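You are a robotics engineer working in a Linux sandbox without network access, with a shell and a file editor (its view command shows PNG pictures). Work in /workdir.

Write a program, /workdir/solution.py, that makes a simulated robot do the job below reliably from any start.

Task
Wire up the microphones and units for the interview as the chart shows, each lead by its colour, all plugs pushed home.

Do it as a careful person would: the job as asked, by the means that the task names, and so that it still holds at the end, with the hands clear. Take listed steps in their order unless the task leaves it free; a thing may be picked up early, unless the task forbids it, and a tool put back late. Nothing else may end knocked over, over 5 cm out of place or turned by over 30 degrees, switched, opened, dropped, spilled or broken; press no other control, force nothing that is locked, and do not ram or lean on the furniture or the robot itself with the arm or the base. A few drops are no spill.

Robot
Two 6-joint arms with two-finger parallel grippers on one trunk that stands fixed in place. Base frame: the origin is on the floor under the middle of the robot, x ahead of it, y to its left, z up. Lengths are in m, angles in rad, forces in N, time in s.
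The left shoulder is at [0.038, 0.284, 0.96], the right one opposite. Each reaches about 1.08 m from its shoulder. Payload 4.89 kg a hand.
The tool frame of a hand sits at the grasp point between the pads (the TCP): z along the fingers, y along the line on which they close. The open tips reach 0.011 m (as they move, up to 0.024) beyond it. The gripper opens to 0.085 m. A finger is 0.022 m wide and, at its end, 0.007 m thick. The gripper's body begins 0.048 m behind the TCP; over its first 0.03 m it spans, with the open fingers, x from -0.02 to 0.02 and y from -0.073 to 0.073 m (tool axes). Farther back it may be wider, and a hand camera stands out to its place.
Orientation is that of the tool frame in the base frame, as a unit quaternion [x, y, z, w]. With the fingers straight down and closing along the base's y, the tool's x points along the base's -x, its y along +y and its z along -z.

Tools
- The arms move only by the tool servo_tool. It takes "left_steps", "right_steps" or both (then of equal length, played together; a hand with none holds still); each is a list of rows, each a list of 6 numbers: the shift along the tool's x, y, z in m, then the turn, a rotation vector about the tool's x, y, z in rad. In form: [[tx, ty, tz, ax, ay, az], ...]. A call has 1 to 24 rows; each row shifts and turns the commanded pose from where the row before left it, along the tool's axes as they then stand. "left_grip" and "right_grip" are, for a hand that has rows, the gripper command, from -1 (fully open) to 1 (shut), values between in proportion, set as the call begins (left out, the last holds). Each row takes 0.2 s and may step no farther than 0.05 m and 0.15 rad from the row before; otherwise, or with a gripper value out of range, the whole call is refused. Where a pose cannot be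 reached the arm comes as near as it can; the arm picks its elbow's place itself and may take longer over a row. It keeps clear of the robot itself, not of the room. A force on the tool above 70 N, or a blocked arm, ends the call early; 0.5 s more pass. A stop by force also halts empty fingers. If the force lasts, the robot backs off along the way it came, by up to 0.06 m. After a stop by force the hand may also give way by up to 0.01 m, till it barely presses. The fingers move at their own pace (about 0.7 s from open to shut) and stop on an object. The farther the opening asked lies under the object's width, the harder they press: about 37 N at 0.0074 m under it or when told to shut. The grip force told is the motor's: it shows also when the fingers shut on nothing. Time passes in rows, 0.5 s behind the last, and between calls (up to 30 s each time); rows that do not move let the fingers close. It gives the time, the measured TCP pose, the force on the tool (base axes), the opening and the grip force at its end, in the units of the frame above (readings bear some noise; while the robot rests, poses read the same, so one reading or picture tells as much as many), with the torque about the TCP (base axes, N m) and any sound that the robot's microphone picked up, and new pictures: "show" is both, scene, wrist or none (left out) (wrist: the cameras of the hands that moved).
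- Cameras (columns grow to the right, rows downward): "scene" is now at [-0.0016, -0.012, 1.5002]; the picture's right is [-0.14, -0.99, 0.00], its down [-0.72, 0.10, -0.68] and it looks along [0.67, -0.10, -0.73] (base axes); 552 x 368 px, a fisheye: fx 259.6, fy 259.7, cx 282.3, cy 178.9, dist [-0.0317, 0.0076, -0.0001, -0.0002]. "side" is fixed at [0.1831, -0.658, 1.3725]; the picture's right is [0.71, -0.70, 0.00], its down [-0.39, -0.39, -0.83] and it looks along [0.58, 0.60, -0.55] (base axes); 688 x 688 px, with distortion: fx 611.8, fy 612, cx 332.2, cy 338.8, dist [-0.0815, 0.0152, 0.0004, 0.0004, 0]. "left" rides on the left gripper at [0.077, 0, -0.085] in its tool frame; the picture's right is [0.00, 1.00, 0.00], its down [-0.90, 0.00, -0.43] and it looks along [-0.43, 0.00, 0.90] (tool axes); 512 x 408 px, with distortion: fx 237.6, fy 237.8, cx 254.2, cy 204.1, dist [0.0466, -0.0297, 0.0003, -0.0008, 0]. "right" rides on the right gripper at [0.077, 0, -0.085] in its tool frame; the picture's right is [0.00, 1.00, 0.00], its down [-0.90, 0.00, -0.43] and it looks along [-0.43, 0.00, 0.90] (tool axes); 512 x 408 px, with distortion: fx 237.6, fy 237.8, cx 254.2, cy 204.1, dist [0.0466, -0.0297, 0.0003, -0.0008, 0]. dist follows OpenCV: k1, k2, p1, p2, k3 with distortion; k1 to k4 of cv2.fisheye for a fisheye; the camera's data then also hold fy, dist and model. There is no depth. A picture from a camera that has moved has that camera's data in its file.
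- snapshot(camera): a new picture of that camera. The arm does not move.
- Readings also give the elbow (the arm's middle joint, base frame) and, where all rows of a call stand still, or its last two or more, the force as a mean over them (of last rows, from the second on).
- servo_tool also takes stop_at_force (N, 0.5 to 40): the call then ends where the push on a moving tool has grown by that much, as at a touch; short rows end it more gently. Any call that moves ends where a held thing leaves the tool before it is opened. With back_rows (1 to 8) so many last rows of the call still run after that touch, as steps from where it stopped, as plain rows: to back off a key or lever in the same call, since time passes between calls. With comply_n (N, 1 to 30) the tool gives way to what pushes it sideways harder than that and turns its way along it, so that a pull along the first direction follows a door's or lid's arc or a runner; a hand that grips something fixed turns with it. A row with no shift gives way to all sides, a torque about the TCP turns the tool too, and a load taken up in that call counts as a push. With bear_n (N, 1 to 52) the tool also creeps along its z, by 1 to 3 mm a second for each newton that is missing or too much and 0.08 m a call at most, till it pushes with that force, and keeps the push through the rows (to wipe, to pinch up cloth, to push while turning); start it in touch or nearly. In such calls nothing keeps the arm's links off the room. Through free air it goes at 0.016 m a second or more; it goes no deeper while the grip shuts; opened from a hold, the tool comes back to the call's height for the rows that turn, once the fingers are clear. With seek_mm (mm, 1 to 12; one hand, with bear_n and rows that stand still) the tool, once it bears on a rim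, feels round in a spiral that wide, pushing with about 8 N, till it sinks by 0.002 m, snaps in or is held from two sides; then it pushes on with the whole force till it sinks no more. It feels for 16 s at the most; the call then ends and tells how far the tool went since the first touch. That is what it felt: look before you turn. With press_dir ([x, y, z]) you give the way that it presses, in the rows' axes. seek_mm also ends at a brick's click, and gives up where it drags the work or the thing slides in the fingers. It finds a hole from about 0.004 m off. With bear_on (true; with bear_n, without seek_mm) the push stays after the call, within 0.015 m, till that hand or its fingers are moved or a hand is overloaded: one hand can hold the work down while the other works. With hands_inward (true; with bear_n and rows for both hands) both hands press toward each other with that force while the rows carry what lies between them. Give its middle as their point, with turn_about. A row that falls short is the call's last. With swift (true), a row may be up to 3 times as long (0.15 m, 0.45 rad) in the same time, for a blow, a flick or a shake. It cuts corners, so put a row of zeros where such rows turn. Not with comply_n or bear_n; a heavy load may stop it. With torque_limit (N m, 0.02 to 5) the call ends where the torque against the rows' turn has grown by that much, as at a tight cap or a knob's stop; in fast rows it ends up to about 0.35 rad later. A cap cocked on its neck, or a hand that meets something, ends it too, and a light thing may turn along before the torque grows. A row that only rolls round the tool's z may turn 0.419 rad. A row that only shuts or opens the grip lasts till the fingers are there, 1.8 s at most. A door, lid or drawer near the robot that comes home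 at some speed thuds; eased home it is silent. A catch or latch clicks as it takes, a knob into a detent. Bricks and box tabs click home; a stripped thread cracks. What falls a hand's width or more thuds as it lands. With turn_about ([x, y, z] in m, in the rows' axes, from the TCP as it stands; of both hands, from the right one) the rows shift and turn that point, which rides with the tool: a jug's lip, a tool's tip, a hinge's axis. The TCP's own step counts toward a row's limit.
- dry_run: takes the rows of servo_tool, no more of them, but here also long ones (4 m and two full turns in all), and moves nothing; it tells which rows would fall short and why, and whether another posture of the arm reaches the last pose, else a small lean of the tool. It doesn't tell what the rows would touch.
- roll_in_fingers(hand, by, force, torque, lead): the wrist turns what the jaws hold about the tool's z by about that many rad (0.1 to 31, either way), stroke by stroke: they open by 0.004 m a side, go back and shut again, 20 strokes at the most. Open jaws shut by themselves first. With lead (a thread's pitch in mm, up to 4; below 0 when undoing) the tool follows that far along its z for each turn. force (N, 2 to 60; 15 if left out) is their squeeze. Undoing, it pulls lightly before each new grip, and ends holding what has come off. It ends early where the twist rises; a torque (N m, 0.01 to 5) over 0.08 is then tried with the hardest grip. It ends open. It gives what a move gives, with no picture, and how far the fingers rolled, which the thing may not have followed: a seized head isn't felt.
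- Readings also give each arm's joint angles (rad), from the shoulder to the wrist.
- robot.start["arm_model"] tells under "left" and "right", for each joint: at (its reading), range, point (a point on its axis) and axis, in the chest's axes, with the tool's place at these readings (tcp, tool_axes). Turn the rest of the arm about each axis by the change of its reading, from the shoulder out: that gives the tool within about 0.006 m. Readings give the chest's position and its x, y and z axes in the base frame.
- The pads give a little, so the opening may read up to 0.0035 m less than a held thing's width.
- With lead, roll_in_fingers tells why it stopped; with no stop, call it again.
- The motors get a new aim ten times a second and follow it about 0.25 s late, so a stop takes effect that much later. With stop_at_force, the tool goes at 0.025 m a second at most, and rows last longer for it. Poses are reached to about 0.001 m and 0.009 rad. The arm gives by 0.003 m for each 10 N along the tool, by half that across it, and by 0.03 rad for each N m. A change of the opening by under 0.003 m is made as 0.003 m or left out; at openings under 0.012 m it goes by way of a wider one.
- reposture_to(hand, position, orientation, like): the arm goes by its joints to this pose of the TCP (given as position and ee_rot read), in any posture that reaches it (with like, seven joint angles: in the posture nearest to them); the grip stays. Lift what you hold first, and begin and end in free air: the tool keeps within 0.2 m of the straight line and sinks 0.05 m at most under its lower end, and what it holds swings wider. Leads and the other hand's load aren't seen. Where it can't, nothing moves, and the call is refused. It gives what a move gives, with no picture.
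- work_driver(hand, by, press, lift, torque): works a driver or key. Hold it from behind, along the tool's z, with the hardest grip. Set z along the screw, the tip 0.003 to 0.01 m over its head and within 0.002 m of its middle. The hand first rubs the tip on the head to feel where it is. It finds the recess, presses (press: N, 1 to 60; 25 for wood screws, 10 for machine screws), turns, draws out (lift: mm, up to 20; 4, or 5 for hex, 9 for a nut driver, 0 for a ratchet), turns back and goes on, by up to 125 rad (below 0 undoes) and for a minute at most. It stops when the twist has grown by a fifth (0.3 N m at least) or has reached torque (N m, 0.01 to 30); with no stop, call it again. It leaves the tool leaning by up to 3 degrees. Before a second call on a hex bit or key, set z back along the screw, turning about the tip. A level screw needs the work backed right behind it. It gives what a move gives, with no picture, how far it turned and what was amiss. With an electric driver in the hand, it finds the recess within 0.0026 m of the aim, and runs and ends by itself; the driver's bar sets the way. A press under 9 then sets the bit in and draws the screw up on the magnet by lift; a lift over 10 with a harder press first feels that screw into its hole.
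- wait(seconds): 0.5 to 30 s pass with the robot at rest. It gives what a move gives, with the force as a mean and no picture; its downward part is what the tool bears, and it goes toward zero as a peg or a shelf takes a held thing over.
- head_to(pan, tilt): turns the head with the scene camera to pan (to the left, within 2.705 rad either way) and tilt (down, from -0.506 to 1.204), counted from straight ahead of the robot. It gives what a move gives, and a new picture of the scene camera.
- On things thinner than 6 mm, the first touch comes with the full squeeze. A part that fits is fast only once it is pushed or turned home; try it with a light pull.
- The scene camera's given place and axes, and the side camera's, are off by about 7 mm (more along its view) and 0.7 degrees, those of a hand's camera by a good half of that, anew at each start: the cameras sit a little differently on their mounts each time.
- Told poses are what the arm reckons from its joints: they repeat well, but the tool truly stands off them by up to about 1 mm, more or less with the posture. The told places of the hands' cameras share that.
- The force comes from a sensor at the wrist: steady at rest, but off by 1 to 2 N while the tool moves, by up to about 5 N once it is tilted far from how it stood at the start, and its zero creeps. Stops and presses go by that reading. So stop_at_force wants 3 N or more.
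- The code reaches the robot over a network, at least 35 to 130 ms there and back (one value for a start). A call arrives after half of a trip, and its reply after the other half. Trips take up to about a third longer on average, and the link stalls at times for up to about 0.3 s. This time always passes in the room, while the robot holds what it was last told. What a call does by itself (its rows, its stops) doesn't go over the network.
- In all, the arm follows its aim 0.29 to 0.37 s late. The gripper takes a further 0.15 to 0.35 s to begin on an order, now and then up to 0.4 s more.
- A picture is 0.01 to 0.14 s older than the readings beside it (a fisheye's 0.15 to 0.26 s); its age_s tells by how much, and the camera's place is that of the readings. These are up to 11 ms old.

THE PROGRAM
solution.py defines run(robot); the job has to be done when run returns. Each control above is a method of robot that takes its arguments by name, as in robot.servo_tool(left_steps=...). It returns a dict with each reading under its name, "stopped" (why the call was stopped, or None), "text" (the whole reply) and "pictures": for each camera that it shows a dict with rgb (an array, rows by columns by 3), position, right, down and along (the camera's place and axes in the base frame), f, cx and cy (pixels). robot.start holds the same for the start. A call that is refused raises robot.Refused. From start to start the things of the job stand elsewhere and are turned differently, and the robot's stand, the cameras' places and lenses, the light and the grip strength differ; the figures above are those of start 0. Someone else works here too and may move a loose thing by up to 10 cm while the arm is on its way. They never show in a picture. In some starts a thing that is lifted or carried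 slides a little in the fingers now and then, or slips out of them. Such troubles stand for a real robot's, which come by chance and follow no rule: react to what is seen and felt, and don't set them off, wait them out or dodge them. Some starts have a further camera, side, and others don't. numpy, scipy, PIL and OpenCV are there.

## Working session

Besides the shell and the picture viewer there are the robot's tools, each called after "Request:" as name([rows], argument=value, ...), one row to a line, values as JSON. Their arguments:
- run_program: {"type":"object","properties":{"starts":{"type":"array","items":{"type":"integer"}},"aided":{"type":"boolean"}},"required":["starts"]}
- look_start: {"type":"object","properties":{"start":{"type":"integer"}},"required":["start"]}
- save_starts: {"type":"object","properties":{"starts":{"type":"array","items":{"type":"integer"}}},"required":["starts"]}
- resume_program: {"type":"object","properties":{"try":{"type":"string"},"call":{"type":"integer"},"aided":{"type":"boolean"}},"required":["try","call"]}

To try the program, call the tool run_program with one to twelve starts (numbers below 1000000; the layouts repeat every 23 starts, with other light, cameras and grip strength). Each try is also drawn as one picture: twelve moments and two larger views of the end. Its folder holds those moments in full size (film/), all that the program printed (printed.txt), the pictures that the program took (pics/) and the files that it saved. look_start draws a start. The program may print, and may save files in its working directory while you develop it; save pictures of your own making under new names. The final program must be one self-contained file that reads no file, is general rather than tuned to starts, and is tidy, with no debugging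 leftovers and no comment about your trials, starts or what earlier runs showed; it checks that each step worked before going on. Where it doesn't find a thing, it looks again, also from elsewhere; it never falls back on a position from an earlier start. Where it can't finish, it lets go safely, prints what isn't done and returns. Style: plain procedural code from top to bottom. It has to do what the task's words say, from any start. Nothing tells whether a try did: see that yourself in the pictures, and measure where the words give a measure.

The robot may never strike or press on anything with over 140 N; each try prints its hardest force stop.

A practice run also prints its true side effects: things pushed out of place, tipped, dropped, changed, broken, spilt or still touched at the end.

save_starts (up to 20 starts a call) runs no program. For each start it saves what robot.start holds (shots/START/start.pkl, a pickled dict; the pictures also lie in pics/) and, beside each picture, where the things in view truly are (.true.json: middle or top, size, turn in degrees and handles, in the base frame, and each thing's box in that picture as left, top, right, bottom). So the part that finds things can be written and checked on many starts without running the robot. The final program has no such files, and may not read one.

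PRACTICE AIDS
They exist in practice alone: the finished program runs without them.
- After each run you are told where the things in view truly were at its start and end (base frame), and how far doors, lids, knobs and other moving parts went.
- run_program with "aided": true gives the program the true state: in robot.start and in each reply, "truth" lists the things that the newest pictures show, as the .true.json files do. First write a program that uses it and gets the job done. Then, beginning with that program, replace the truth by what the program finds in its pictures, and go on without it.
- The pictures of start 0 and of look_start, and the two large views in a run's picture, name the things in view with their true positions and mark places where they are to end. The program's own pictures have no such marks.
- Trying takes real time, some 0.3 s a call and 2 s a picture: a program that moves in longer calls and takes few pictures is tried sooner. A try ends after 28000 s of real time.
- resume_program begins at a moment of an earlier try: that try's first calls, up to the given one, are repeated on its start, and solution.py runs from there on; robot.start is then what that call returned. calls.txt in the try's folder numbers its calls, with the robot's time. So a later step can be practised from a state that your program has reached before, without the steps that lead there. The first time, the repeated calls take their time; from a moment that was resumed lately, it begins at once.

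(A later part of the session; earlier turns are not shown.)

```bash
cd /workdir && cat src/s4_plugs.py
```

```text
# ---------------------------------------------------------------- plugs

def table_height(hand):
    return top_height(hand) - BOX_HEIGHT


def search(score, start, spread, rounds=10, tries=160):
    """Maximise a score that takes many parameter rows at once, by narrowing a random cloud."""
    best, cloud = np.array(start, float), np.diag(np.asarray(spread, float))
    middle, top = best, -np.inf
    for _ in range(rounds):
        rows = middle + world["random"].standard_normal((tries, len(cloud))) @ cloud
        rows[0], rows[1] = best, middle
        values = score(rows)
        order = np.argsort(-values)[:tries // 8]
        best, top = rows[order[0]], float(values[order[0]])
        cloud = (rows[order] - middle) / np.sqrt(len(order))
        middle = rows[order].mean(0)
    return best, top


def plug_pixels(view, shoulders, directions, spots):
    """Pixels of spots (along the axis, across the view, toward the camera) on many plug poses."""
    across = unit(np.cross(directions, shoulders - camera(view)[0]))
    facing = np.cross(directions, across)
    return project(view, shoulders[:, None] + spots @ np.stack([directions, across, facing], 1))


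def skin(alongs, radius, angles):
    return np.array([[t, radius * np.sin(a), radius * np.cos(a)] for t in alongs for a in angles])


def colour_score(views, colour, kind, shoulders, directions):
    """How well plug poses agree with the colours in the views: near 1 for a clear plug."""
    radius, barrel = PLUGS[kind]["radius"], PLUGS[kind]["barrel"]
    stations, tail = np.linspace(-barrel + 0.002, -RING - 0.002, 5), -barrel - CONE
    parts = [(colour, 1.0, skin(stations, radius, (-0.85, 0, 0.85))),
             (colour, -0.7, skin(stations, radius + 0.002, (-np.pi / 2, np.pi / 2))),
             (colour, -0.1 if colour == "white" else -0.35, skin((-RING + 0.002, -0.002), radius, (-0.8, 0, 0.8))),
             (colour, -0.3, skin((tail + 0.002, tail + 0.005), radius - 0.001, (-np.pi / 2, np.pi / 2))),
             ("black", 0.4, skin((tail + 0.002, tail + 0.005, tail + 0.008), 0.0035, (-0.4, 0.4))),
             (colour, 0.15, skin((tail - 0.002, tail - 0.005), CORD_RADIUS, (0,)))]
    spots = np.concatenate([part[2] for part in parts])
    weights = np.concatenate([np.full(len(part[2]), part[1] / len(part[2])) for part in parts]) / 1.4
    black = np.concatenate([np.full(len(part[2]), part[0] == "black") for part in parts])
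    total, seen = 0, 0
    for view in views:
        pixels = plug_pixels(view, shoulders, directions, spots)
        free = sample(view["free"], pixels)
        values = np.where(black, sample(colour_map(view, "black"), pixels), sample(colour_map(view, colour), pixels))
        total, seen = total + (values * free) @ weights, seen + free.mean(1)
    return total / np.maximum(seen, min(len(views), 1.3))


def plug_outline(kind):
    """Edges of a plug: for each, its spots, the way across it, and its weight."""
    radius, barrel, nose, nose_radius = PLUGS[kind].values()
    edges = []
    for t0, t1, r0, r1, weight in ((0.004, nose - 0.002, nose_radius, nose_radius, 0.7),
                                   (-0.012, -0.001, radius, radius, 1.0), (0.001 - barrel, -0.014, radius, radius, 1.0),
                                   (0.001 - barrel - CONE, -0.004 - barrel, 0.0033, 0.0043, 0.5)):
        for side in (-1, 1):
            edges.append((np.linspace([t0, side * r0, 0], [t1, side * r1, 0], 8), [0, 1, 0], weight))
    for t, r, weight in ((nose, nose_radius, 1.5), (0, radius, 0.7), (-RING, radius, 1.0), (-barrel, radius, 1.0),
                         (-barrel - CONE, 0.003, 1.0)):
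        edges.append((skin((t,), r, np.linspace(-0.9, 0.9, 8)), [1, 0, 0], weight))
    return edges


def edge_score(views, kind, shoulders, directions):
    """How much contrast lies along the edges of plug poses, whatever its colour: from 0 to 1."""
    edges = plug_outline(kind)
    spots = np.concatenate([e[0] + side * 0.0005 * np.array(e[1]) for side in (-1, 1) for e in edges])
    weights = np.array([e[2] for e in edges]) / sum(e[2] for e in edges)
    total = 0
    for view in views:
        if "shades" not in view:
            view["shades"] = np.log(cv2.GaussianBlur(view["rgb"].astype(np.float32), (0, 0), 0.7) + 15)
        pixels = plug_pixels(view, shoulders, directions, spots)
        shades = sample(view["shades"], pixels).reshape(len(shoulders), 2, len(edges), 8, 3)
        change = shades[:, 0] - shades[:, 1]
        change *= sample(view["free"], pixels).reshape(len(shoulders), 2, len(edges), 8, 1).min(1)
        contrast = np.linalg.norm(change.reshape(len(shoulders), len(edges), 2, 4, 3).mean(3), axis=-1)
        total = total + (contrast / (contrast + 0.25)).mean(-1) @ weights
    return total / len(views)


def fit_plug(views, colour, kind, shoulder, direction):
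    """Settle a plug's pose on the views; one that lies flat on the table or on a box is told as such."""
    radius, hand = PLUGS[kind]["radius"], views[0]["hand"]

    def poses(rows):
        directions = heading(rows[:, 3], rows[:, 4])
        return rows[:, :3] + MIDDLE * directions, directions

    def rough(rows):
        return colour_score(views, colour, kind, *poses(rows))

    def fine(rows):
        return rough(rows) + edge_score(views, kind, *poses(rows))

    start = np.r_[shoulder - MIDDLE * direction, yaw_of(direction), -np.arcsin(direction[2])]
    spread = np.array([0.003, 0.003, 0.003, 0.15, 0.2])
    best = search(rough, start, spread, rounds=7)[0]
    best, value = search(fine, best, spread * 0.4)
    floor = min((table_height(hand), top_height(hand)), key=lambda z: abs(z + radius - best[2]))
    sight = best[:3] - camera(views[-1])[0]
    level = np.r_[best[:3] + sight * (floor + radius - best[2]) / sight[2], best[3], 0]
    level, level_value = search(fine, level, [0.001, 0.001, 0, 0.04, 0], rounds=7)
    flat = level_value > value - 0.03
    row = (level if flat else best)[None]
    (shoulder,), (direction,) = poses(row)
    return {"colour": colour, "kind": kind, "shoulder": shoulder, "direction": direction, "flat": flat,
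            "score": float(rough(row)[0])}


def rays(view, pixels):
    lens = np.array([[view["focal"][0], 0, view["centre"][0]], [0, view["focal"][1], view["centre"][1]], [0, 0, 1]])
    flat = cv2.undistortPoints(np.array(pixels, float).reshape(-1, 1, 2), lens, view["dist"]).reshape(-1, 2)
    return np.c_[flat, np.ones(len(flat))] @ camera(view)[1].T


def barrel_middle(plug):
    return plug["shoulder"] - plug["direction"] * MIDDLE


def socket_point(hand, socket):
    box, label = socket
    return on_box(world["boxes"][box], SOCKETS[box][label], top_height(hand))


def seated_plugs(hand):
    return [{"colour": colour, "kind": kind, "shoulder": socket_point(hand, socket), "direction": -UP}
            for colour, kind, _, sockets in CHART for socket in sockets if socket in world["seated"]]


def find_plugs(views, colour, kind, most=2):
    """The loose plugs of a colour that the views show, the clearest first."""
    radius, hand = PLUGS[kind]["radius"], views[0]["hand"]
    taken = [barrel_middle(plug) for plug in seated_plugs(hand) if plug["colour"] == colour]
    yaws, dips, heights = (a.ravel() for a in np.meshgrid(
        np.radians(np.arange(0, 360, 12)), (0, 0.6, 1.2, -0.5), table_height(hand) + radius + np.arange(8) * 0.0088))
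    guesses = []
    for view in views:
        place = camera(view)[0]
        size = radius * view["focal"][0] / (place[2] - table_height(hand))
        share = colour_map(view, colour) * view["free"]
        blobs = cv2.GaussianBlur(share, (0, 0), 0.8 * size) - 0.7 * cv2.GaussianBlur(share, (0, 0), 2.5 * size)
        for _ in range(8):
            _, strength, _, pixel = cv2.minMaxLoc(blobs)
            if strength < 0.15:
                break
            cv2.circle(blobs, pixel, int(2 * size), 0, -1)
            ray = rays(view, pixel)[0]
            directions = heading(yaws, dips)
            shoulders = place + np.outer((heights - place[2]) / ray[2], ray) + MIDDLE * directions
            values = colour_score(views, colour, kind, shoulders, directions)
            values -= 0.05 * (dips != 0) + 0.05 * (heights > heights.min())
            if ray[2] < -0.2:
                guesses.append((values.max(), shoulders[values.argmax()], directions[values.argmax()]))
    plugs, tried = [], []
    for value, shoulder, direction in sorted(guesses, key=lambda guess: -guess[0]):
        spot = shoulder - direction * MIDDLE
        if value < 0.25 or len(tried) >= most + 3:
            break
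        if any(np.linalg.norm(spot - other) < 0.011 for other in tried + taken):
            continue
        tried.append(spot)
        plug = fit_plug(views, colour, kind, shoulder, direction)
        if plug["score"] > 0.62 and all(np.linalg.norm(barrel_middle(plug) - other) > 0.011 for other in taken):
            plugs.append(plug)
    distinct = []
    for plug in sorted(plugs, key=lambda plug: -plug["score"] - 0.03 * plug["flat"]):
        sights = [unit([barrel_middle(p) - camera(view)[0] for p in [plug] + distinct]) for view in views]
        if all(np.linalg.norm(sight[1:] - sight[0], axis=-1).min(initial=1) > 3 * radius for sight in sights):
            distinct.append(plug)
    return distinct[:most]



def trace_cord(views, plug, steps=14, stride=0.008):
    """Points along the cord behind a plug, as far as the views show it."""
    lowest = table_height(views[0]["hand"]) + CORD_RADIUS
    tail = plug["shoulder"] - plug["direction"] * (PLUGS[plug["kind"]]["barrel"] + CONE)
    paths, ways, totals, shown = tail[None, None], -plug["direction"][None], np.zeros(1), np.ones((1, 1))
    for _ in range(steps):
        parent = np.arange(3000) % len(paths)
        points = paths[parent, -1] + stride * unit(ways[parent] + 0.25 * world["random"].standard_normal((3000, 3)))
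        points[:, 2] = np.maximum(points[:, 2], lowest)
        onward = unit(points - paths[parent, -1])
        total, seen = 0, 0
        for view in views:
            pixels = project(view, np.stack([points, points - onward * stride / 2], 1))
            free = sample(view["free"], pixels)
            share = sample(cv2.GaussianBlur(colour_map(view, plug["colour"]), (0, 0), 1.0), pixels)
            total, seen = total + (share * free).mean(1), seen + free.mean(1)
        values = total / np.maximum(seen, 2)
        scores = totals[parent] + values - 0.4 * np.linalg.norm(onward - ways[parent], axis=-1) ** 2
        order = np.argsort(-scores)
        _, firsts = np.unique(np.round(points[order] / 0.001), axis=0, return_index=True)
        keep = order[np.sort(firsts)[:150]]
        paths = np.concatenate([paths[parent[keep]], points[keep, None]], 1)
        ways, totals, shown = onward[keep], scores[keep], np.c_[shown[parent[keep]], values[keep]]
    lost = np.convolve(shown[0], np.ones(3) / 3, "same") < 0.3
    return paths[0, :lost.argmax()] if lost.any() else paths[0]


def moved_in_hand(held, changes):
    """A held plug after it slid along itself, toward the camera, tipped in the pads and shifted sideways."""
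    shoulder, direction = held
    above = np.array([direction[2], 0, -direction[0]])
    along, up, tip, side = np.asarray(changes).T[..., None]
    tipped = np.cos(tip) * direction + np.sin(tip) * above
    return shoulder + (along - GRIP) * direction + up * above + side * [0, 1, 0] + GRIP * tipped, tipped


def marks_score(view, kind, shoulders, directions):
    """How sharply the cross edges and the tip of a plug that is close to the camera show at these poses."""
    radius, barrel, nose, nose_radius = PLUGS[kind].values()
    if "roots" not in view:
        view["roots"] = np.sqrt(cv2.GaussianBlur(view["rgb"].astype(np.float32), (0, 0), 0.6) + 5)

    def change(spots, way=(0.0005, 0, 0)):
        ahead, behind = (sample(view["roots"], plug_pixels(view, shoulders, directions, spots + side * np.array(way)))
                         for side in (1, -1))
        return (ahead - behind).mean(1)

    def arc(along, size, width=0.8):
        return skin((along,), size, np.linspace(-width, width, 7))

    def strength(changes):
        return np.linalg.norm(changes, axis=-1)

    if kind == "mic":
        tip, ring = arc(nose - 0.0006, nose_radius, 0.6), arc(0.0002 - RING, radius)
    else:
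        tip = np.array([[nose + 0.0012 - 250 * y * y, y, 0] for y in np.linspace(-0.0016, 0.0016, 7)])
        ring = arc(-0.0005 - RING, radius)
    end = change(tip)
    beside = [change(tip * [1, 0.4, 1] + [0, side * (1.3 * nose_radius + 0.0015), 0]) for side in (-1, 1)]
    parts = [(1.0, -change(arc(-barrel - CONE, CORD_RADIUS, 0.7)).sum(-1) / 1.5),
             (0.5, change(arc(-barrel, radius)).sum(-1) / 1.5),
             (0.3, -change(arc(0.0015 - barrel, radius)).sum(-1) / 1.5),
             (1.0, strength(change(ring))),
             (1.2, np.minimum(strength(end), (strength(end - beside[0]) + strength(end - beside[1])) / 2))]
    for side in (-1, 1):
        for start, stop, size in ((0.003, nose - 0.003, nose_radius), (-0.008, -0.001, radius)):
            flank = np.linspace([start, side * size, 0], [stop, side * size, 0], 7)
            parts.append((0.25, strength(change(flank, (0, 0.0005, 0)))))
    return sum(weight * np.maximum(value, 0) / (np.abs(value) + 3) for weight, value in parts) / 2.5


def measure_held(views, kind, held):
    """How the plug now sits in the fingers, given how it was thought to; None if it is not seen there."""
    def score(changes):
        shoulders, directions = moved_in_hand(held, changes)
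        fit = np.mean([marks_score(view, kind, view["tool"][0] + shoulders @ view["tool"][1].T,
                                   directions @ view["tool"][1].T) for view in views], 0)
        return fit - 0.02 * np.log1p((changes / [0.003, 0.0012, 0.09, 0.001]) ** 2).sum(1)

    spreads = (0.001, 0.0005, 0.03, 0.0003), (0.003, 0.001, 0.1, 0.0005), (0.007, 0.002, 0.15, 0.0005)
    changes, value = max((search(score, np.zeros(4), spread, 9, 300) for spread in spreads), key=lambda fit: fit[1])
    note("in hand", np.round(changes * [1000, 1000, 57.3, 1000], 1), round(value, 2))  # DEV
    return moved_in_hand(held, changes) if value > 0.45 else None
```

```bash
cd /workdir && cat src/s5_plan.py
```

```text
# ---------------------------------------------------------------- planning

def plug_rods(plug):
    """A plug as rods (end, end, radius)."""
    size, shoulder, direction = PLUGS[plug["kind"]], plug["shoulder"], plug["direction"]
    rear, nose = shoulder - direction * size["barrel"], size["nose"] - size["nose_radius"]
    return [(shoulder - direction * 0.005, rear + direction * 0.005, size["radius"]),
            (shoulder, shoulder + direction * nose, size["nose_radius"]),
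            (rear, rear - direction * CONE, 0.004)]


def fixed_rods(hand):
    """Knobs, microphone stalks and heads, and the plugs that are already in."""
    z, rods = top_height(hand), []
    for knob in MIXER_KNOBS:
        spot = on_box(world["boxes"]["mixer"], knob, z + 0.006)
        rods.append((spot, spot, 0.015))
    for name in MICROPHONES:
        if name in world["boxes"]:
            foot, knee, head = (on_box(world["boxes"][name], (x, 0), z + h)
                                for x, h in ((0.038, 0), (0.040, 0.045), (0.077, 0.122)))
            rods += [(foot, knee, 0.007), (knee, head, 0.015), (head, head, 0.032)]
    for plug in seated_plugs(hand):
        rods += plug_rods(plug)
    return rods


def rod_distance(points, rods):
    distance = np.full(points.shape[:-1], 1.0)
    for a, b, radius in rods:
        along = np.clip((points - a) @ (b - a) / max((b - a) @ (b - a), 1e-9), 0, 1)
        distance = np.minimum(distance, np.linalg.norm(points - a - along[..., None] * (b - a), axis=-1) - radius)
    return distance


def box_distance(hand, points):
    distance = np.full(points.shape[:-1], 1.0)
    for name, (x, y, yaw) in world["boxes"].items():
        local = (points - [x, y, top_height(hand)]) @ turn([0, 0, yaw])
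        beyond = np.concatenate([np.abs(local[..., :2]) - half_size(name), local[..., 2:]], -1)
        distance = np.minimum(distance, np.linalg.norm(np.maximum(beyond, 0), axis=-1) + np.minimum(beyond.max(-1), 0))
    return distance


def room_distance(points):
    """Distance to the chart that leans behind the mixer and to the wall on the left."""
    x, y, _ = world["boxes"]["mixer"]
    chart = (x + 0.14 + 0.6 * np.maximum(points[..., 2] - 0.76, 0) - points[..., 0]) * 0.85
    return np.minimum(np.maximum(chart, np.abs(points[..., 1] - y + 0.1) - 0.28), y + 0.75 - points[..., 1])


def gripper_points(gap):
    """Points on the hand, about a centimetre apart, in the tool frame."""
    points = []
    for piece in gripper_pieces(gap):
        corners = piece.reshape(2, 2, 2, 3)
        counts = [int(np.linalg.norm(np.diff(corners, axis=k), axis=-1).max() / 0.014) + 2 for k in range(3)]
        a, b, c = (np.linspace([1, 0], [0, 1], n) for n in counts)
        points.append(np.einsum("ai,bj,ck,ijkx->abcx", a, b, c, corners).reshape(-1, 3))
    return np.concatenate(points)


def clearance(hand, poses, gap, extra=None):
    """For each tool pose, how near hand and wrist come to anything fixed; -1 where it is out of reach."""
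    p, R = np.array([pose[0] for pose in poses]), np.array([pose[1] for pose in poses])
    local = gripper_points(gap)
    if extra is not None:
        local = np.r_[local, extra]
    _, wrist, reached = arm_joints(hand, p, R)
    body = p[:, None] - np.linspace(0.11, 0.27, 7)[:, None] * R[:, None, :, 2]
    points = np.concatenate([p[:, None] + local @ R.transpose(0, 2, 1), body, wrist], 1)
    radii = np.r_[np.zeros(len(local)), np.full(7, 0.042), np.full(3, 0.075)]
    table = points[..., 2] - table_height(hand) + 0.008
    distance = np.minimum.reduce([box_distance(hand, points), rod_distance(points, fixed_rods(hand)),
                                  room_distance(points), table])
    return np.where(reached, (distance - radii).min(1), -1)


def raised(pose, height):
    return pose[0] + height * UP, pose[1]


def backed_off(pose, distance):
    return pose[0] - distance * pose[1][:, 2], pose[1]


def shifted(pose, offset):
    return pose[0] + offset, pose[1]


def sight_clearance(hand, pose, target):
    """How far the hand camera's line of sight to the target stays from boxes and from plugs that are in."""
    eye = pose[0] + pose[1] @ CAMERA_AT
    points = np.linspace(eye, target + 0.015 * unit(eye - target), 30)
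    stubs = [(plug["shoulder"], plug["shoulder"] + 0.08 * UP, 0.008) for plug in seated_plugs(hand)]
    return min(box_distance(hand, points).min(), rod_distance(points, stubs).min())


def lowest_corner(pose, gap):
    p, R = pose
    pieces = gripper_pieces(gap)
    return (p + np.r_[pieces[0], pieces[5]] @ R.T)[:, 2].min()


def make_grasp(hand, plug, lean, roll, shift, gap, flip):
    """Fingertips astride the barrel and leaning back over the cord, as deep as what it lies on allows.

    The camera is above the plug, or behind it if the hand is flipped."""
    direction, middle, top = plug["direction"], barrel_middle(plug), top_height(hand)
    across = turn(roll * direction) @ unit(np.cross(UP, direction))
    above = np.cross(direction, across)
    x, z = np.cos(lean) * direction + np.sin(lean) * above, np.sin(lean) * direction - np.cos(lean) * above
    behind, depth = 0.024 + 0.0115 * (np.radians(50) - lean), 0.009
    corner = plug["shoulder"] - behind * direction - (depth + 0.022 * np.sin(min(lean, 0))) * above + shift * across
    pose = corner + 0.011 * x - 0.024 * z, np.c_[x, np.cross(z, x), z] * ([-1, -1, 1] if flip else 1)
    on_top = middle[2] > top and box_distance(hand, np.r_[middle[:2], top]) < 0.005
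    lack = max((top + 0.003 if on_top else table_height(hand) + 0.001) - lowest_corner(pose, gap), 0) / max(above[2], 0.01)
    return {"pose": shifted(pose, lack * above), "gap": gap, "depth": depth - lack, "lean": lean, "roll": roll,
            "flip": flip, "approach": unit(above + UP - across * across[2]),
            "cost": 50 * abs(shift) + 0.3 * abs(roll) + 2 * abs(across[2])}


def plan_grasps(hand, plug, neighbours, leans, flips=(False,)):
    """For each lean and flip that is possible, the best grasp."""
    radius, best = PLUGS[plug["kind"]]["radius"], {}
    rods = [rod for other in neighbours for rod in plug_rods(other)]
    rolls = (0, -7, 7, -13, 13) + (() if plug["flat"] else (-30, 30, -60, 60, -90, 90, -135, 135, 180))
    for play, shifts in ((0.010, (0, -0.002, 0.002)), (0.006, (0,))):
        gap = 2 * radius + play + 0.004 * (plug["kind"] == "cord")
        grasps = [make_grasp(hand, plug, np.radians(lean), np.radians(roll), shift, gap, flip)
                  for lean in leans for roll in rolls for shift in shifts for flip in flips]
        grasps = [grasp for grasp in grasps if grasp["depth"] > min(0.003, 0.5 * radius) and grasp["pose"][1][2, 2] < -0.5]
        if not grasps:
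            continue
        room = np.minimum.reduce([clearance(hand, [shifted(g["pose"], back * g["approach"]) for g in grasps], gap)
                                  for back in (0, 0.05)])
        fingers = gripper_points(gap)
        pads = (fingers[:, 2] > 0) & (np.abs(fingers[:, 1]) < gap / 2 + 0.0075)
        for grasp, free in zip(grasps, room):
            near = rod_distance(grasp["pose"][0] + fingers @ grasp["pose"][1].T, rods)
            grasp["cost"] += (200 * max(0.007 - free, 0) + 150 * max(0.002 - near[pads].min(), 0) + 40 * max(-near.min(), 0)
                              + 60 * (0.010 - play) + 150 * max(min(0.0058, radius) - grasp["depth"], 0))
            key = grasp["lean"], grasp["flip"]
            if free > 0.0025 and grasp["cost"] < best.get(key, {"cost": np.inf})["cost"]:
                best[key] = grasp
    return list(best.values())


def in_hand(plug, pose):
    """The plug's shoulder and direction in the tool frame, once the fingers have centred it."""
    p, R = pose
    return (R.T @ (plug["shoulder"] - p)) * [1, 0, 1], unit((R.T @ plug["direction"]) * [1, 0, 1])


def plugging_pose(held, point, yaw):
    """The tool pose that holds the plug upright with its shoulder at the point."""
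    shoulder, direction = held
    R = tool(yaw, np.arctan2(direction[0], direction[2]))
    return point - R @ shoulder, R


def release_gap(kind):
    return 2 * PLUGS[kind]["radius"] + 0.009


def plan_plugging(hand, kind, held, socket, avoid=()):
    """The best turn about the vertical for putting a held plug in: (cost, yaw), or None."""
    yaws, point = np.radians(np.arange(-90, 91, 15)), socket_point(hand, socket)
    homes = [plugging_pose(held, point, yaw) for yaw in yaws]
    poses = [pose for home in homes for pose in (home, raised(home, 0.08), backed_off(home, 0.03), backed_off(home, 0.06))]
    room = clearance(hand, poses, release_gap(kind)).reshape(len(yaws), -1).min(1)
    sight = np.array([sight_clearance(hand, raised(home, 0.045), point) for home in homes])
    costs = 0.6 * np.abs(yaws) + 150 * np.maximum(0.012 - room, 0) + 100 * (room < 0.002) + 200 * np.maximum(0.004 - sight, 0)
    for yaw in avoid:
        costs += 2 * (np.abs(yaws - yaw) < 0.4)
    return (costs.min(), yaws[costs.argmin()]) if costs.min() < 100 else None


def misses_near(point):
    """How often a grip has come to nothing at this spot."""
    return sum(np.linalg.norm(point - miss) < 0.012 for miss in world["misses"])


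def plan_connection(hand, plugs, neighbours, sockets):
    """Choose plug, grasp and socket together; None if no plug can be taken in a way that can be put in.

    The plug nearer the boxes goes first, since the other one may be dragged toward them."""
    plans, pluggings = [], {}
    for plug in plugs:
        middle = barrel_middle(plug)
        if misses_near(middle) >= 2:
            continue
        others = [other for other in plugs + neighbours if other is not plug]
        rank = 1.5 * any(barrel_middle(other)[0] > middle[0] for other in plugs) + 2 * misses_near(middle)
        for grasp in plan_grasps(hand, plug, others, (45, 52, 38, 31, 24)):
            for order, socket in enumerate(sockets):
                key = grasp["lean"], socket
                if key not in pluggings:
                    pluggings[key] = plan_plugging(hand, plug["kind"], in_hand(plug, grasp["pose"]), socket)
                if pluggings[key]:
                    cost = grasp["cost"] + pluggings[key][0] + 2 * abs(grasp["lean"] - np.pi / 4) + rank + 2 * order
                    plans.append({"cost": cost, "plug": plug, "grasp": grasp, "socket": socket})
    return min(plans, key=lambda plan: plan["cost"], default=None)


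def plan_pinch(hand, plug, cord, neighbours):
    """Any grip on the plug, or on the cord as close to it as may be, to move it by: (piece, grasp) or None."""
    pieces = [(0.0, plug)]
    for i in range(2, len(cord) - 1):
        direction = unit(cord[i - 1] - cord[i + 1])
        flat = cord[i, 2] < table_height(hand) + 0.005
        point = np.r_[cord[i, :2], table_height(hand) + CORD_RADIUS] if flat else cord[i]
        direction = unit(direction * [1, 1, 0]) if flat else direction
        pieces.append((0.3 + 0.1 * i, {"kind": "cord", "shoulder": point + GRIP * direction, "direction": direction,
                                       "flat": flat, "ahead": 0.008 * i + 0.05}))
    best, least = None, np.inf
    for cost, piece in pieces:
        cost += 1.5 * misses_near(barrel_middle(piece))
        if cost < least:
            for grasp in plan_grasps(hand, piece, neighbours, (0, 20, 40, -20), (False, True)):
                total = cost + grasp["cost"] + 0.5 * abs(grasp["lean"]) + 0.2 * angle_between(grasp["pose"][1], tool())
                if total < least:
                    best, least = (piece, grasp), total
    return best


def resting_pose(hand, kind, held, point, yaw):
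    """The tool pose that lays what is held flat on the table, its shoulder over the point, pointing along yaw."""
    shoulder, direction = held
    lean = np.arctan2(direction[2], abs(direction[0]))
    R = tool(wrap(yaw + np.pi), -lean) if direction[0] > 0 else tool(yaw, lean)
    pose = np.r_[point[:2], table_height(hand) + PLUGS[kind]["radius"] + 0.001] - R @ shoulder, R
    return raised(pose, max(table_height(hand) + 0.002 - lowest_corner(pose, release_gap(kind)), 0))


def plan_resting(hand, plug, piece, held, views):
    """A free place in front of the boxes, within the cord's reach, from which the plug is easily taken."""
    x, y, _ = world["boxes"]["mixer"]
    now = piece["shoulder"]
    xs, ys, yaws = (a.ravel() for a in np.meshgrid(x - np.arange(0.10, 0.195, 0.015), now[1] + np.arange(-0.24, 0.25, 0.02),
                                                   np.radians(np.arange(0, 360, 15))))
    ahead, ways = piece.get("ahead", 0.0) - GRIP * ("ahead" in piece), heading(yaws)
    shoulders = np.c_[xs, ys, np.full(len(xs), table_height(hand) + PLUGS[plug["kind"]]["radius"])]
    footprint = np.array([(along, across) for along in np.arange(-0.05, 0.03, 0.006) for across in np.arange(-0.018, 0.02, 0.006)])
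    spots = shoulders[:, None] + footprint @ np.stack([ways, np.cross(UP, ways)], 1) - 0.004 * UP
    clutter, seen = 0, 0
    for view in views:
        pixels = project(view, spots)
        leads = sum(colour_map(view, colour) for colour, *_ in CHART if colour != plug["colour"])
        free = sample(view["free"], pixels)
        clutter, seen = clutter + free * sample(cv2.dilate(leads, np.ones((5, 5))), pixels), seen + free
    costs = (8 * ((clutter + 0.02) / (seen + 0.2)).mean(1) + 3 * np.linalg.norm(shoulders - now, axis=-1)
             + 0.3 * np.abs(wrap(yaws - yaw_of(piece["direction"]))) + 0.8 * np.abs(ways[:, 0])
             + 30 * np.maximum(0.045 - box_distance(hand, spots[:, ::5]).min(1), 0)
             + 30 * np.maximum(x - 0.21 - spots[..., 0].min(1), 0)
             + 30 * np.maximum(np.abs(ys - y - 0.25 * SIDE[hand]) - 0.3, 0))
    for anchor in seated_plugs(hand):
        if anchor["colour"] == plug["colour"]:
            span = shoulders - 0.045 * ways - anchor["shoulder"]
            costs += (30 * np.maximum(np.linalg.norm(span, axis=-1) - 0.25, 0)
                      + 1.5 * np.maximum(np.abs(wrap(yaws - yaw_of(span))) - 1.2, 0))
    costs += [misses_near(shoulder - MIDDLE * way) for shoulder, way in zip(shoulders, ways)]
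    for i in np.argsort(costs)[:600]:
        pose = resting_pose(hand, piece["kind"], held, shoulders[i] - ahead * ways[i], yaws[i])
        later = [make_grasp(hand, {**plug, "shoulder": shoulders[i], "direction": heading(yaws[i] + swing)},
                            np.pi / 4, 0, 0, 0.03, False)["pose"] for swing in (-0.4, 0, 0.4)]
        if clearance(hand, [pose, raised(pose, 0.07)] + later, 0.03).min() > 0.005:
            note("resting", np.round(shoulders[i], 3), round(np.degrees(yaws[i])), round(costs[i], 2))  # DEV
            return pose, shoulders[i]
    return None


def between(start, end, count):
    w = Rotation.from_matrix(start[1].T @ end[1]).as_rotvec()
    return [(start[0] + (end[0] - start[0]) * t, start[1] @ turn(w * t)) for t in np.linspace(0, 1, count)]


def route(hand, goal, gap, extra=None):
    """Poses that lead from where the hand is to the goal, as low as keeps clear of everything."""
    start, options = world["aim"][hand], []
    for height in (0, 0.87, 0.90, 0.93, 0.96, 1.0):
        for upright in (False, True):
            first, last = (raised(pose, max(height - pose[0][2], 0)) for pose in (start, goal))
            halfway = [((first[0] + last[0]) / 2, tool(0, 0.2))] if upright else []
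            stops = [start, first] + halfway + [last, goal]
            poses = [pose for a, b in zip(stops, stops[1:]) for pose in between(a, b, 2 if a[1] is b[1] and height else 12)]
            room = clearance(hand, poses, gap, extra)
            joints = arm_joints(hand, np.array([pose[0] for pose in poses]), np.array([pose[1] for pose in poses]))[0]
            margin = room.min() - min(0.02, room[0] - 0.001, room[-1] - 0.001) - (np.abs(np.diff(joints, axis=0)).max() > 2)
            stops = [b for a, b in zip(stops, stops[1:]) if a[1] is not b[1] or np.linalg.norm(a[0] - b[0]) > 1e-6]
            if margin >= 0:
                return stops
            options.append((margin, stops))
    note("no clear route", max(option[0] for option in options))  # DEV
    return max(options, key=lambda option: option[0])[1]
```

```bash
cd /workdir && cat src/s6_look.py
```

```text
# ---------------------------------------------------------------- looking round

def look(hand, pose, gap=None, extra=None):
    """Go to the pose and take a picture there."""
    width = max(finger_gap(hand), gap or 0)
    poses = route(hand, pose, width, extra) if "mixer" in world["boxes"] else [pose]
    if not move(hand, poses, gap, picture=True):
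        move(hand, [], rest=2)
        world["reading"] = {**world["reading"], **world["robot"].snapshot(camera=hand)}
    return make_view(hand, world["reading"]["pictures"][hand])


def park(hand):
    pose = np.array([0.58, world["boxes"]["mixer"][1] + 0.42 * SIDE[hand], 1.05]), tool()
    if np.linalg.norm(world["aim"][hand][0] - pose[0]) > 0.01:
        move(hand, route(hand, pose, WIDE_OPEN), WIDE_OPEN)


def sharpen_box(views, box, place):
    return box_candidates(views, box, np.array(place), (0.012, 0.012),
                          place[2] + np.radians(np.arange(-6, 6.1, 1.0)), cell=0.001)[0]


def find_mixer():
    views = []
    for x, y, z in ((0.76, 0.25, 1.02), (0.80, 0.16, 1.04), (0.68, 0.18, 1.08)):
        for hand in SIDE:
            views.append(look(hand, (np.array([x, y * SIDE[hand] - 0.02, z]), tool()), WIDE_OPEN))
            if hand not in world["table colour"]:
                learn_table_colour(views[-1])
        score, *place = box_candidates(views, "mixer", np.array([0.85, -0.02]), (0.17, 0.25),
                                       np.radians(np.arange(-35, 36, 2.5)), cell=0.002)[0]
        note("mixer", score, place)  # DEV
        if score > 0.74:
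            world["boxes"]["mixer"] = place
            return True
    return False


def calibrate_hand(hand):
    park(OTHER[hand])
    s = SIDE[hand]
    for _ in range(3):
        x, y, _ = world["boxes"]["mixer"]
        target = np.array([x, y, top_height(hand)])
        views = [look(hand, camera_pose(target, 0.23, 0, 0.12))]
        score, *place = box_candidates(views, "mixer", target, (0.12, 0.12), np.radians(np.arange(-35, 36, 2.5)), cell=0.002)[0]
        world["boxes"]["mixer"] = sharpen_box(views, "mixer", place)[1:]
        target[:2] = world["boxes"]["mixer"][:2]
        for distance, yaw, pitch in ((0.2, -0.8 * s, 0.15), (0.16, -0.3 * s, 0.6), (0.2, 0.7 * s, 0.3), (0.15, 0.1 * s, 0.25)):
            views.append(look(hand, camera_pose(target + [0.01, 0, 0], distance, yaw, pitch)))
        if calibrate(hand, views):
            world["boxes"]["mixer"] = sharpen_box(views[:2], "mixer", world["boxes"]["mixer"])[1:]
            return True
    return False


def find_boxes(hand):
    """Find the microphones (left hand) or the units (right hand) beside the mixer."""
    x, y, _ = world["boxes"]["mixer"]
    centre = np.array([x + 0.08, y + 0.33 * SIDE[hand], top_height(hand)])
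    yaws, views = np.radians(np.arange(-48, 49, 6)), []
    for shift, distance, pitch in ((0.07, 0.30, 0.15), (-0.07, 0.30, 0.15), (0, 0.36, 0.05), (0.13, 0.28, 0.3)):
        views.append(look(hand, camera_pose(centre + [0, shift * SIDE[hand], 0], distance, 0, pitch), WIDE_OPEN))
        if len(views) < 2:
            continue
        if hand == "left":
            found = box_candidates(views, "host", centre, (0.18, 0.19), yaws, count=3)
            found = dict(zip(MICROPHONES, sorted(found, key=lambda f: f[2])))
        else:
            found = {box: box_candidates(views, box, centre, (0.18, 0.19), yaws)[0] for box in UNITS}
        note("boxes", {k: np.round(v, 3) for k, v in found.items()})  # DEV
        if min(f[0] for f in found.values()) > 0.86:
            for box, f in found.items():
                world["boxes"][box] = sharpen_box(views, box, f[1:])[1:]
            return True
    return False


def find_box_again(hand, box):
    """Look whether a box has been moved, and where to."""
    x, y, yaw = known = world["boxes"][box]
    target = np.array([x, y, top_height(hand)])
    views = [look(hand, camera_pose(target + [0, shift, 0], 0.32, 0, 0.1), WIDE_OPEN) for shift in (-0.05, 0.05)]
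    there = sharpen_box(views, box, known)
    others = [place for name, place in world["boxes"].items() if name != box]
    moved = [found for found in box_candidates(views, box, target, (0.12, 0.12), yaw + np.radians(np.arange(-40, 41, 4)), count=3)
             if all(np.hypot(found[1] - other[0], found[2] - other[1]) > 0.04 for other in others)]
    note("box again", box, np.round(known, 3), np.round(there, 3), np.round(moved, 3).tolist())  # DEV
    if moved and moved[0][0] > max(there[0] + 0.08, 0.7):
        there = sharpen_box(views, box, moved[0][1:])
    if there[0] > 0.7:
        world["boxes"][box] = there[1:]


def look_for_plugs(hand, colour, kind, wanted):
    """Two views from above where the lead was last seen, then all over the table: the plugs and the views."""
    x, y, _ = world["boxes"]["mixer"]
    sides = (0.0, 0.22, 0.42) if colour == "purple" else (0.22, 0.42, 0.0)
    spots = [(x + ahead, y + side * SIDE[hand]) for ahead in (-0.09, 0.06) for side in sides]
    if colour in world["last seen"]:
        spots.insert(0, world["last seen"][colour][:2])
    best = [], []
    for count, spot in enumerate(spots):
        if best[0] and count > 2:
            break
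        target = np.array([min(spot[0] + 0.02, x + 0.08), spot[1], table_height(hand)])
        views = [look(hand, camera_pose(target + [0, shift, 0], 0.30, 0, pitch), WIDE_OPEN)
                 for shift, pitch in ((-0.03, 0.15), (0.03, -0.15 if target[0] < x + 0.03 else 0.0))]
        plugs = find_plugs(views, colour, kind, wanted)
        if len(plugs) == wanted:
            return plugs, views
        if len(plugs) > len(best[0]):
            best = plugs, views
    return best


def look_closely(hand, plug):
    """See a plug from its side and from above: the plug as it now lies (None if it is gone) and the views."""
    middle, along = barrel_middle(plug), wrap(yaw_of(plug["direction"]) + np.pi)
    sides = sorted((wrap(along + np.pi / 2), wrap(along - np.pi / 2)), key=abs)
    views = []
    for choices in ([(yaw, pitch) for pitch in (0.25, 0.05, -0.15) for yaw in sides],
                    [(yaw, pitch) for pitch in (-0.35, -0.15, 0.05) for yaw in (along, wrap(along + np.pi), 0)]):
        poses = [camera_pose(middle, distance, yaw, pitch) for distance in (0.19, 0.24, 0.3) for yaw, pitch in choices]
        room = clearance(hand, poses, WIDE_OPEN)
        usable = [pose for pose, free in zip(poses, room) if free > 0.015 and sight_clearance(hand, pose, middle) > 0.002]
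        views.append(look(hand, usable[0] if usable else poses[room.argmax()], WIDE_OPEN))
    near = [seen for seen in find_plugs(views, plug["colour"], plug["kind"]) if np.linalg.norm(barrel_middle(seen) - middle) < 0.03]
    seen = min(near, key=lambda seen: np.linalg.norm(barrel_middle(seen) - middle), default=None)
    note("close look", seen and (np.round((seen["shoulder"] - plug["shoulder"]) * 1000, 1), show(seen)))  # DEV
    return seen, views
```

```bash
cd /workdir && cat src/s7_job.py
```

```text
# ---------------------------------------------------------------- handling a plug

def force(hand):
    return np.array(world["reading"][hand + "_force"], float)


def holds(hand, kind):
    if kind == "cord":
        return finger_gap(hand) > 0.0005
    return abs(finger_gap(hand) - 2 * PLUGS[kind]["radius"]) < 0.002


def felt_offset(hand):
    """How much higher than the camera says the fingertips have found the table."""
    return float(np.median(world["touches"][hand])) if world["touches"][hand] else 0.0


def feel_for_table(hand, pose, gap):
    """Lower the fingertips till they touch: how far above the seen table that is, or None without a touch."""
    free, above = force(hand)[2], lowest_corner(pose, gap) - table_height(hand)
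    for beyond in (0.002, 0.0035, 0.005):
        if not move(hand, [raised(pose, felt_offset(hand) - above - beyond)], step=0.008, rest=2):
            return None
        if force(hand)[2] - free > 2.2:
            return lowest_corner(measured_pose(hand), gap) - table_height(hand)
    return None


def take(hand, piece, grasp):
    """Grip a plug or a stretch of cord and lift it a little: how it sits in the tool frame, or None."""
    kind, gap, offset = piece["kind"], grasp["gap"], felt_offset(hand)
    pose, approach = grasp["pose"], grasp["approach"]
    ready = (move(hand, route(hand, shifted(pose, 0.05 * approach), max(gap, finger_gap(hand))), gap)
             and move(hand, [shifted(pose, 0.015 * approach)], step=0.015, rest=2))
    if ready and lowest_corner(pose, gap) < table_height(hand) + 0.003:
        touch = feel_for_table(hand, pose, gap)
        note("touch", touch and round(touch * 1000, 1), force(hand))  # DEV
        if touch is not None and touch < offset + (0.0015 if world["touches"][hand] else 0.003):
            world["touches"][hand].append(touch)
            offset = touch
        elif touch is not None:
            ready = grasp["depth"] - (touch - offset) > 0.002
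            pose = raised(pose, touch - offset)
    if ready and move(hand, [raised(pose, offset)], step=0.008, rest=1):
        held = in_hand({**piece, "shoulder": piece["shoulder"] + offset * UP}, measured_pose(hand))
        move(hand, [], 0.0)
        move(hand, [], rest=2)
        note("grip", finger_gap(hand), force(hand))  # DEV
        if holds(hand, kind) and move(hand, [shifted(pose, 0.03 * approach)], step=0.015) and holds(hand, kind):
            return held
    world["misses"].append(barrel_middle(piece))
    move(hand, [], gap)
    move(hand, [shifted(world["aim"][hand], 0.05 * approach)], step=0.025)
    return None


def held_points(piece, held):
    shoulder, direction = held
    return shoulder + np.outer(np.linspace(-0.02, PLUGS[piece["kind"]]["nose"], 5), direction)


def put_down(hand, plug, piece, held, views):
    """Lay the plug on a free part of the table, whether it is held by its barrel or by its cord."""
    resting = plan_resting(hand, plug, piece, held, views)
    if resting is None:
        resting = resting_pose(hand, piece["kind"], held, piece["shoulder"], yaw_of(piece["direction"])), piece["shoulder"]
    pose, world["last seen"][plug["colour"]] = resting
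    hanging = min(piece.get("ahead", 0.0), 0.09)
    over = shifted(pose, (0.04 + hanging / 2) * UP + hanging / 2 * pose[1] @ held[1])
    if finger_gap(hand) > 0.0005:
        if (move(hand, [raised(world["aim"][hand], hanging / 2)], step=0.02)
                and move(hand, route(hand, over, finger_gap(hand), held_points(piece, held)), step=0.025)):
            move(hand, [raised(pose, felt_offset(hand))], step=0.012, rest=1)
    move(hand, [], release_gap(piece["kind"]) + 0.004)
    move(hand, [raised(world["aim"][hand], 0.06)], step=0.02)


def shoulder_height(hand, held):
    """How far the held plug's shoulder is above the top of the boxes."""
    p, R = measured_pose(hand)
    return (p + R @ held[0])[2] - top_height(hand) - felt_offset(hand)


def line_up(hand, plug, held, socket, yaw):
    """Hold the plug upright over the socket and look at both: (how it is held, the socket's point or None)."""
    kind, point = plug["kind"], socket_point(hand, socket)
    for _ in range(2):
        views = []
        for height in (0.048, 0.022):
            pose = plugging_pose(held, point + (PLUGS[kind]["nose"] + height) * UP, yaw)
            views.append(look(hand, pose, extra=held_points(plug, held)))
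            if not holds(hand, kind):
                return None, None
        before, held = held, measure_held(views, kind, held)
        if held is None:
            return None, None
        if held[1] @ before[1] > np.cos(0.12):
            break
    found, clearness = max((locate_socket(view, socket) for view in views), key=lambda result: result[1])
    note("socket", socket, "yaw", round(np.degrees(yaw)), None if found is None else np.round((found - point) * 1000, 1), round(clearness, 2))  # DEV
    return held, found if clearness > 0.45 else None


def find_hole(hand, kind, held, point, yaw):
    """Feel with the tip till it sinks in; a miss is put down to a tilt in the pads. How it is then held, or None."""
    nose = PLUGS[kind]["nose"]
    for forward, sideways in ((0, 0), (-1, 0), (1, 0), (0, 1), (0, -1), (-2, 0), (2, 0)):
        guess = moved_in_hand(held, (0, 0, 0.0022 * forward / (GRIP + nose), 0.002 * sideways))
        entry = plugging_pose(guess, point + nose * UP, yaw)
        if not (move(hand, [raised(entry, 0.004)], step=0.012)
                and move(hand, [raised(entry, -0.006 if kind == "jack" else -0.009)], step=0.003, rest=1)):
            break
        note("try", forward, sideways, "depth", round((nose - shoulder_height(hand, guess)) * 1000, 1), force(hand))  # DEV
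        if shoulder_height(hand, guess) < nose - 0.0025:
            return guess
        move(hand, [raised(entry, 0.004)], step=0.012)
    move(hand, [raised(world["aim"][hand], 0.02)], step=0.012)
    return None


def push(hand, held, point, yaw, presses):
    """Push down by aiming so far below where the plug is, till it snaps or slides too far; then ease off."""
    home = plugging_pose(held, point, yaw)
    for press, forward in presses:
        aim = shifted(home, (shoulder_height(hand, held) - press) * UP + forward * heading(yaw))
        pushed = move(hand, [aim], step=0.004, rest=1)
        note("push", round(press * 1000), "height", round(shoulder_height(hand, held) * 1000, 1), force(hand), world["snapped"])  # DEV
        if world["snapped"] or not pushed or shoulder_height(hand, held) < -0.004:
            break
    height = shoulder_height(hand, held)
    move(hand, [raised(home, height)], step=0.01, rest=2)
    return height


def let_go(hand, kind):
    move(hand, [], release_gap(kind))
    move(hand, [backed_off(world["aim"][hand], 0.06)], step=0.02)


def press_home(hand, kind, point, yaw, height):
    """Shut the fingertips round the cone of a plug that stands in its socket and press on the barrel's back."""
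    pitch = np.pi / 4
    R, barrel = tool(yaw, pitch), PLUGS[kind]["barrel"]
    held = np.array([0.011, 0, 0.024]) - barrel * R[2], -R[2]
    pose = plugging_pose(held, point + (height + 0.003) * UP, yaw)
    if np.linalg.norm(world["aim"][hand][0] - pose[0]) > 0.05:
        move(hand, route(hand, backed_off(pose, 0.05), WIDE_OPEN), release_gap(kind))
    move(hand, [pose], step=0.012, rest=1)
    move(hand, [], 0.0)
    move(hand, [], rest=2, picture=True)  # DEV
    note("cone", finger_gap(hand), force(hand))  # DEV
    presses = [(0.015, 0), (0.020, 0), (0.022, 0.002), (0.022, -0.002), (0.028, 0), (0.028, 0.003), (0.028, -0.003), (0.034, 0)]
    height = push(hand, held, point, yaw, presses)
    let_go(hand, kind)
    return world["snapped"] or abs(height) < 0.001


def put_in(hand, plug, held, socket, trusted):
    """Carry the plug over the socket, find the hole and push it home. If it is still held after all: how."""
    kind, tried = plug["kind"], []
    for _ in range(3):
        plan = plan_plugging(hand, kind, held, socket, tried)
        if plan is None:
            break
        yaw = plan[1]
        tried.append(yaw)
        seen, point = line_up(hand, plug, held, socket, yaw)
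        if seen is None or not holds(hand, kind):
            break
        held = seen
        if point is None and not trusted:
            continue
        point = socket_point(hand, socket) if point is None else point
        lag = world["aim"][hand][0] + world["aim"][hand][1] @ held[0] - measured_pose(hand)[0] - measured_pose(hand)[1] @ held[0]
        point = point + lag + felt_offset(hand) * UP
        world["snapped"] = False
        entered = find_hole(hand, kind, held, point, yaw)
        if entered is None:
            continue
        presses = [(press, 0) for press in (0.012, 0.013, 0.015, 0.018, 0.021)]
        if globals().get("WEAK"): presses = presses[:1] if kind == "jack" else [(0.007, 0)]  # DEV
        height = push(hand, entered, point, yaw, presses)
        if world["snapped"]:
            let_go(hand, kind)
        else:
            slid = measure_held([look(hand, world["aim"][hand])], kind, entered)
            height = max(shoulder_height(hand, slid) if slid else height + 0.005, 0)
            move(hand, [], release_gap(kind))
            world["snapped"] = press_home(hand, kind, point, yaw, height)
        if world["snapped"]:
            world["seated"].add(socket)
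        return None
    return held


def standing_in(hand, plug, sockets):
    """The socket in which a plug stands, not yet home; or None."""
    for socket in sockets:
        offset = plug["shoulder"] - socket_point(hand, socket)
        off_axis = np.linalg.norm(offset - plug["direction"] * (offset @ plug["direction"]))
        if plug["direction"][2] < -0.94 and off_axis < 0.004 and offset[2] < PLUGS[plug["kind"]]["nose"] - 0.002:
            return socket
    return None


def loose_neighbours(hand, views, colour):
    return [plug for other, kind, its_hand, sockets in CHART
            if other != colour and its_hand == hand and not world["seated"].issuperset(sockets)
            for plug in find_plugs(views, other, kind)]


def connect(colour, kind, hand, sockets):
    """Put both plugs of one lead in; one that lies badly is first laid somewhere better."""
    doubts = []
    for _ in range(12):
        empty = [socket for socket in sockets if socket not in world["seated"]]
        if not empty:
            return
        note("---", colour, empty)  # DEV
        plugs, views = look_for_plugs(hand, colour, kind, len(empty))
        note("plugs", [show(plug) for plug in plugs])  # DEV
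        if not plugs:
            return
        world["last seen"][colour] = np.mean([barrel_middle(plug) for plug in plugs], 0)
        neighbours = loose_neighbours(hand, views, colour)
        plan = plan_connection(hand, plugs, neighbours, empty)
        chosen = plan["plug"] if plan else min(plugs, key=lambda plug: misses_near(barrel_middle(plug)) + plug["shoulder"][0])
        neighbours += [plug for plug in plugs if plug is not chosen]
        plug, close_views = look_closely(hand, chosen)
        if plug is None:
            world["misses"].append(barrel_middle(chosen))
            continue
        socket = standing_in(hand, plug, empty)
        if socket:
            point = socket_point(hand, socket)
            plan = plan_plugging(hand, kind, (np.array([0.012, 0, 0.036]), unit([1, 0, 1])), socket)
            world["snapped"] = False
            if plan and press_home(hand, kind, point + felt_offset(hand) * UP, plan[1], (plug["shoulder"] - point)[2]):
                world["seated"].add(socket)
            continue
        dump(hand=hand, plug=plug, neighbours=neighbours, empty=empty, views=views + close_views)  # DEV
        plan = plan_connection(hand, [plug], neighbours, empty)
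        if plan:
            note("plan", plan["socket"], show(plan["grasp"]), round(plan["cost"], 2))  # DEV
            held = take(hand, plug, plan["grasp"])
            if held is not None:
                held = put_in(hand, plug, held, plan["socket"], plan["socket"] in doubts)
            if held is not None:
                put_down(hand, plug, plug, held, views)
                find_box_again(hand, plan["socket"][0])
                doubts.append(plan["socket"])
            continue
        pinch = plan_pinch(hand, plug, trace_cord(views + close_views, plug), neighbours)
        note("PINCH", pinch and (show(pinch[0]), show(pinch[1])))  # DEV
        if pinch is None:
            return
        held = take(hand, *pinch)
        if held is not None:
            put_down(hand, plug, pinch[0], held, views)


def run(robot):
    world.clear()
    world.update({"robot": robot, "reading": robot.start, "random": np.random.default_rng(0), "mount": {}, "top": {},
                  "table colour": {}, "boxes": {}, "seated": set(), "last seen": {}, "misses": [], "snapped": False,
                  "touches": {hand: [] for hand in SIDE}})
    world["aim"] = {hand: measured_pose(hand) for hand in SIDE}
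    if not find_mixer():
        print("Not done: the mixer was not found, so nothing is wired.")
        return
    for hand in SIDE:
        if calibrate_hand(hand) and find_boxes(hand):
            for colour, kind, its_hand, sockets in CHART:
                if its_hand == hand:
                    connect(colour, kind, hand, sockets)
        park(hand)
    for colour, _, _, sockets in CHART:
        for box, label in sockets:
            if (box, label) not in world["seated"]:
                print(f"Not done: the {colour} lead is not in {box} {label}.")
```

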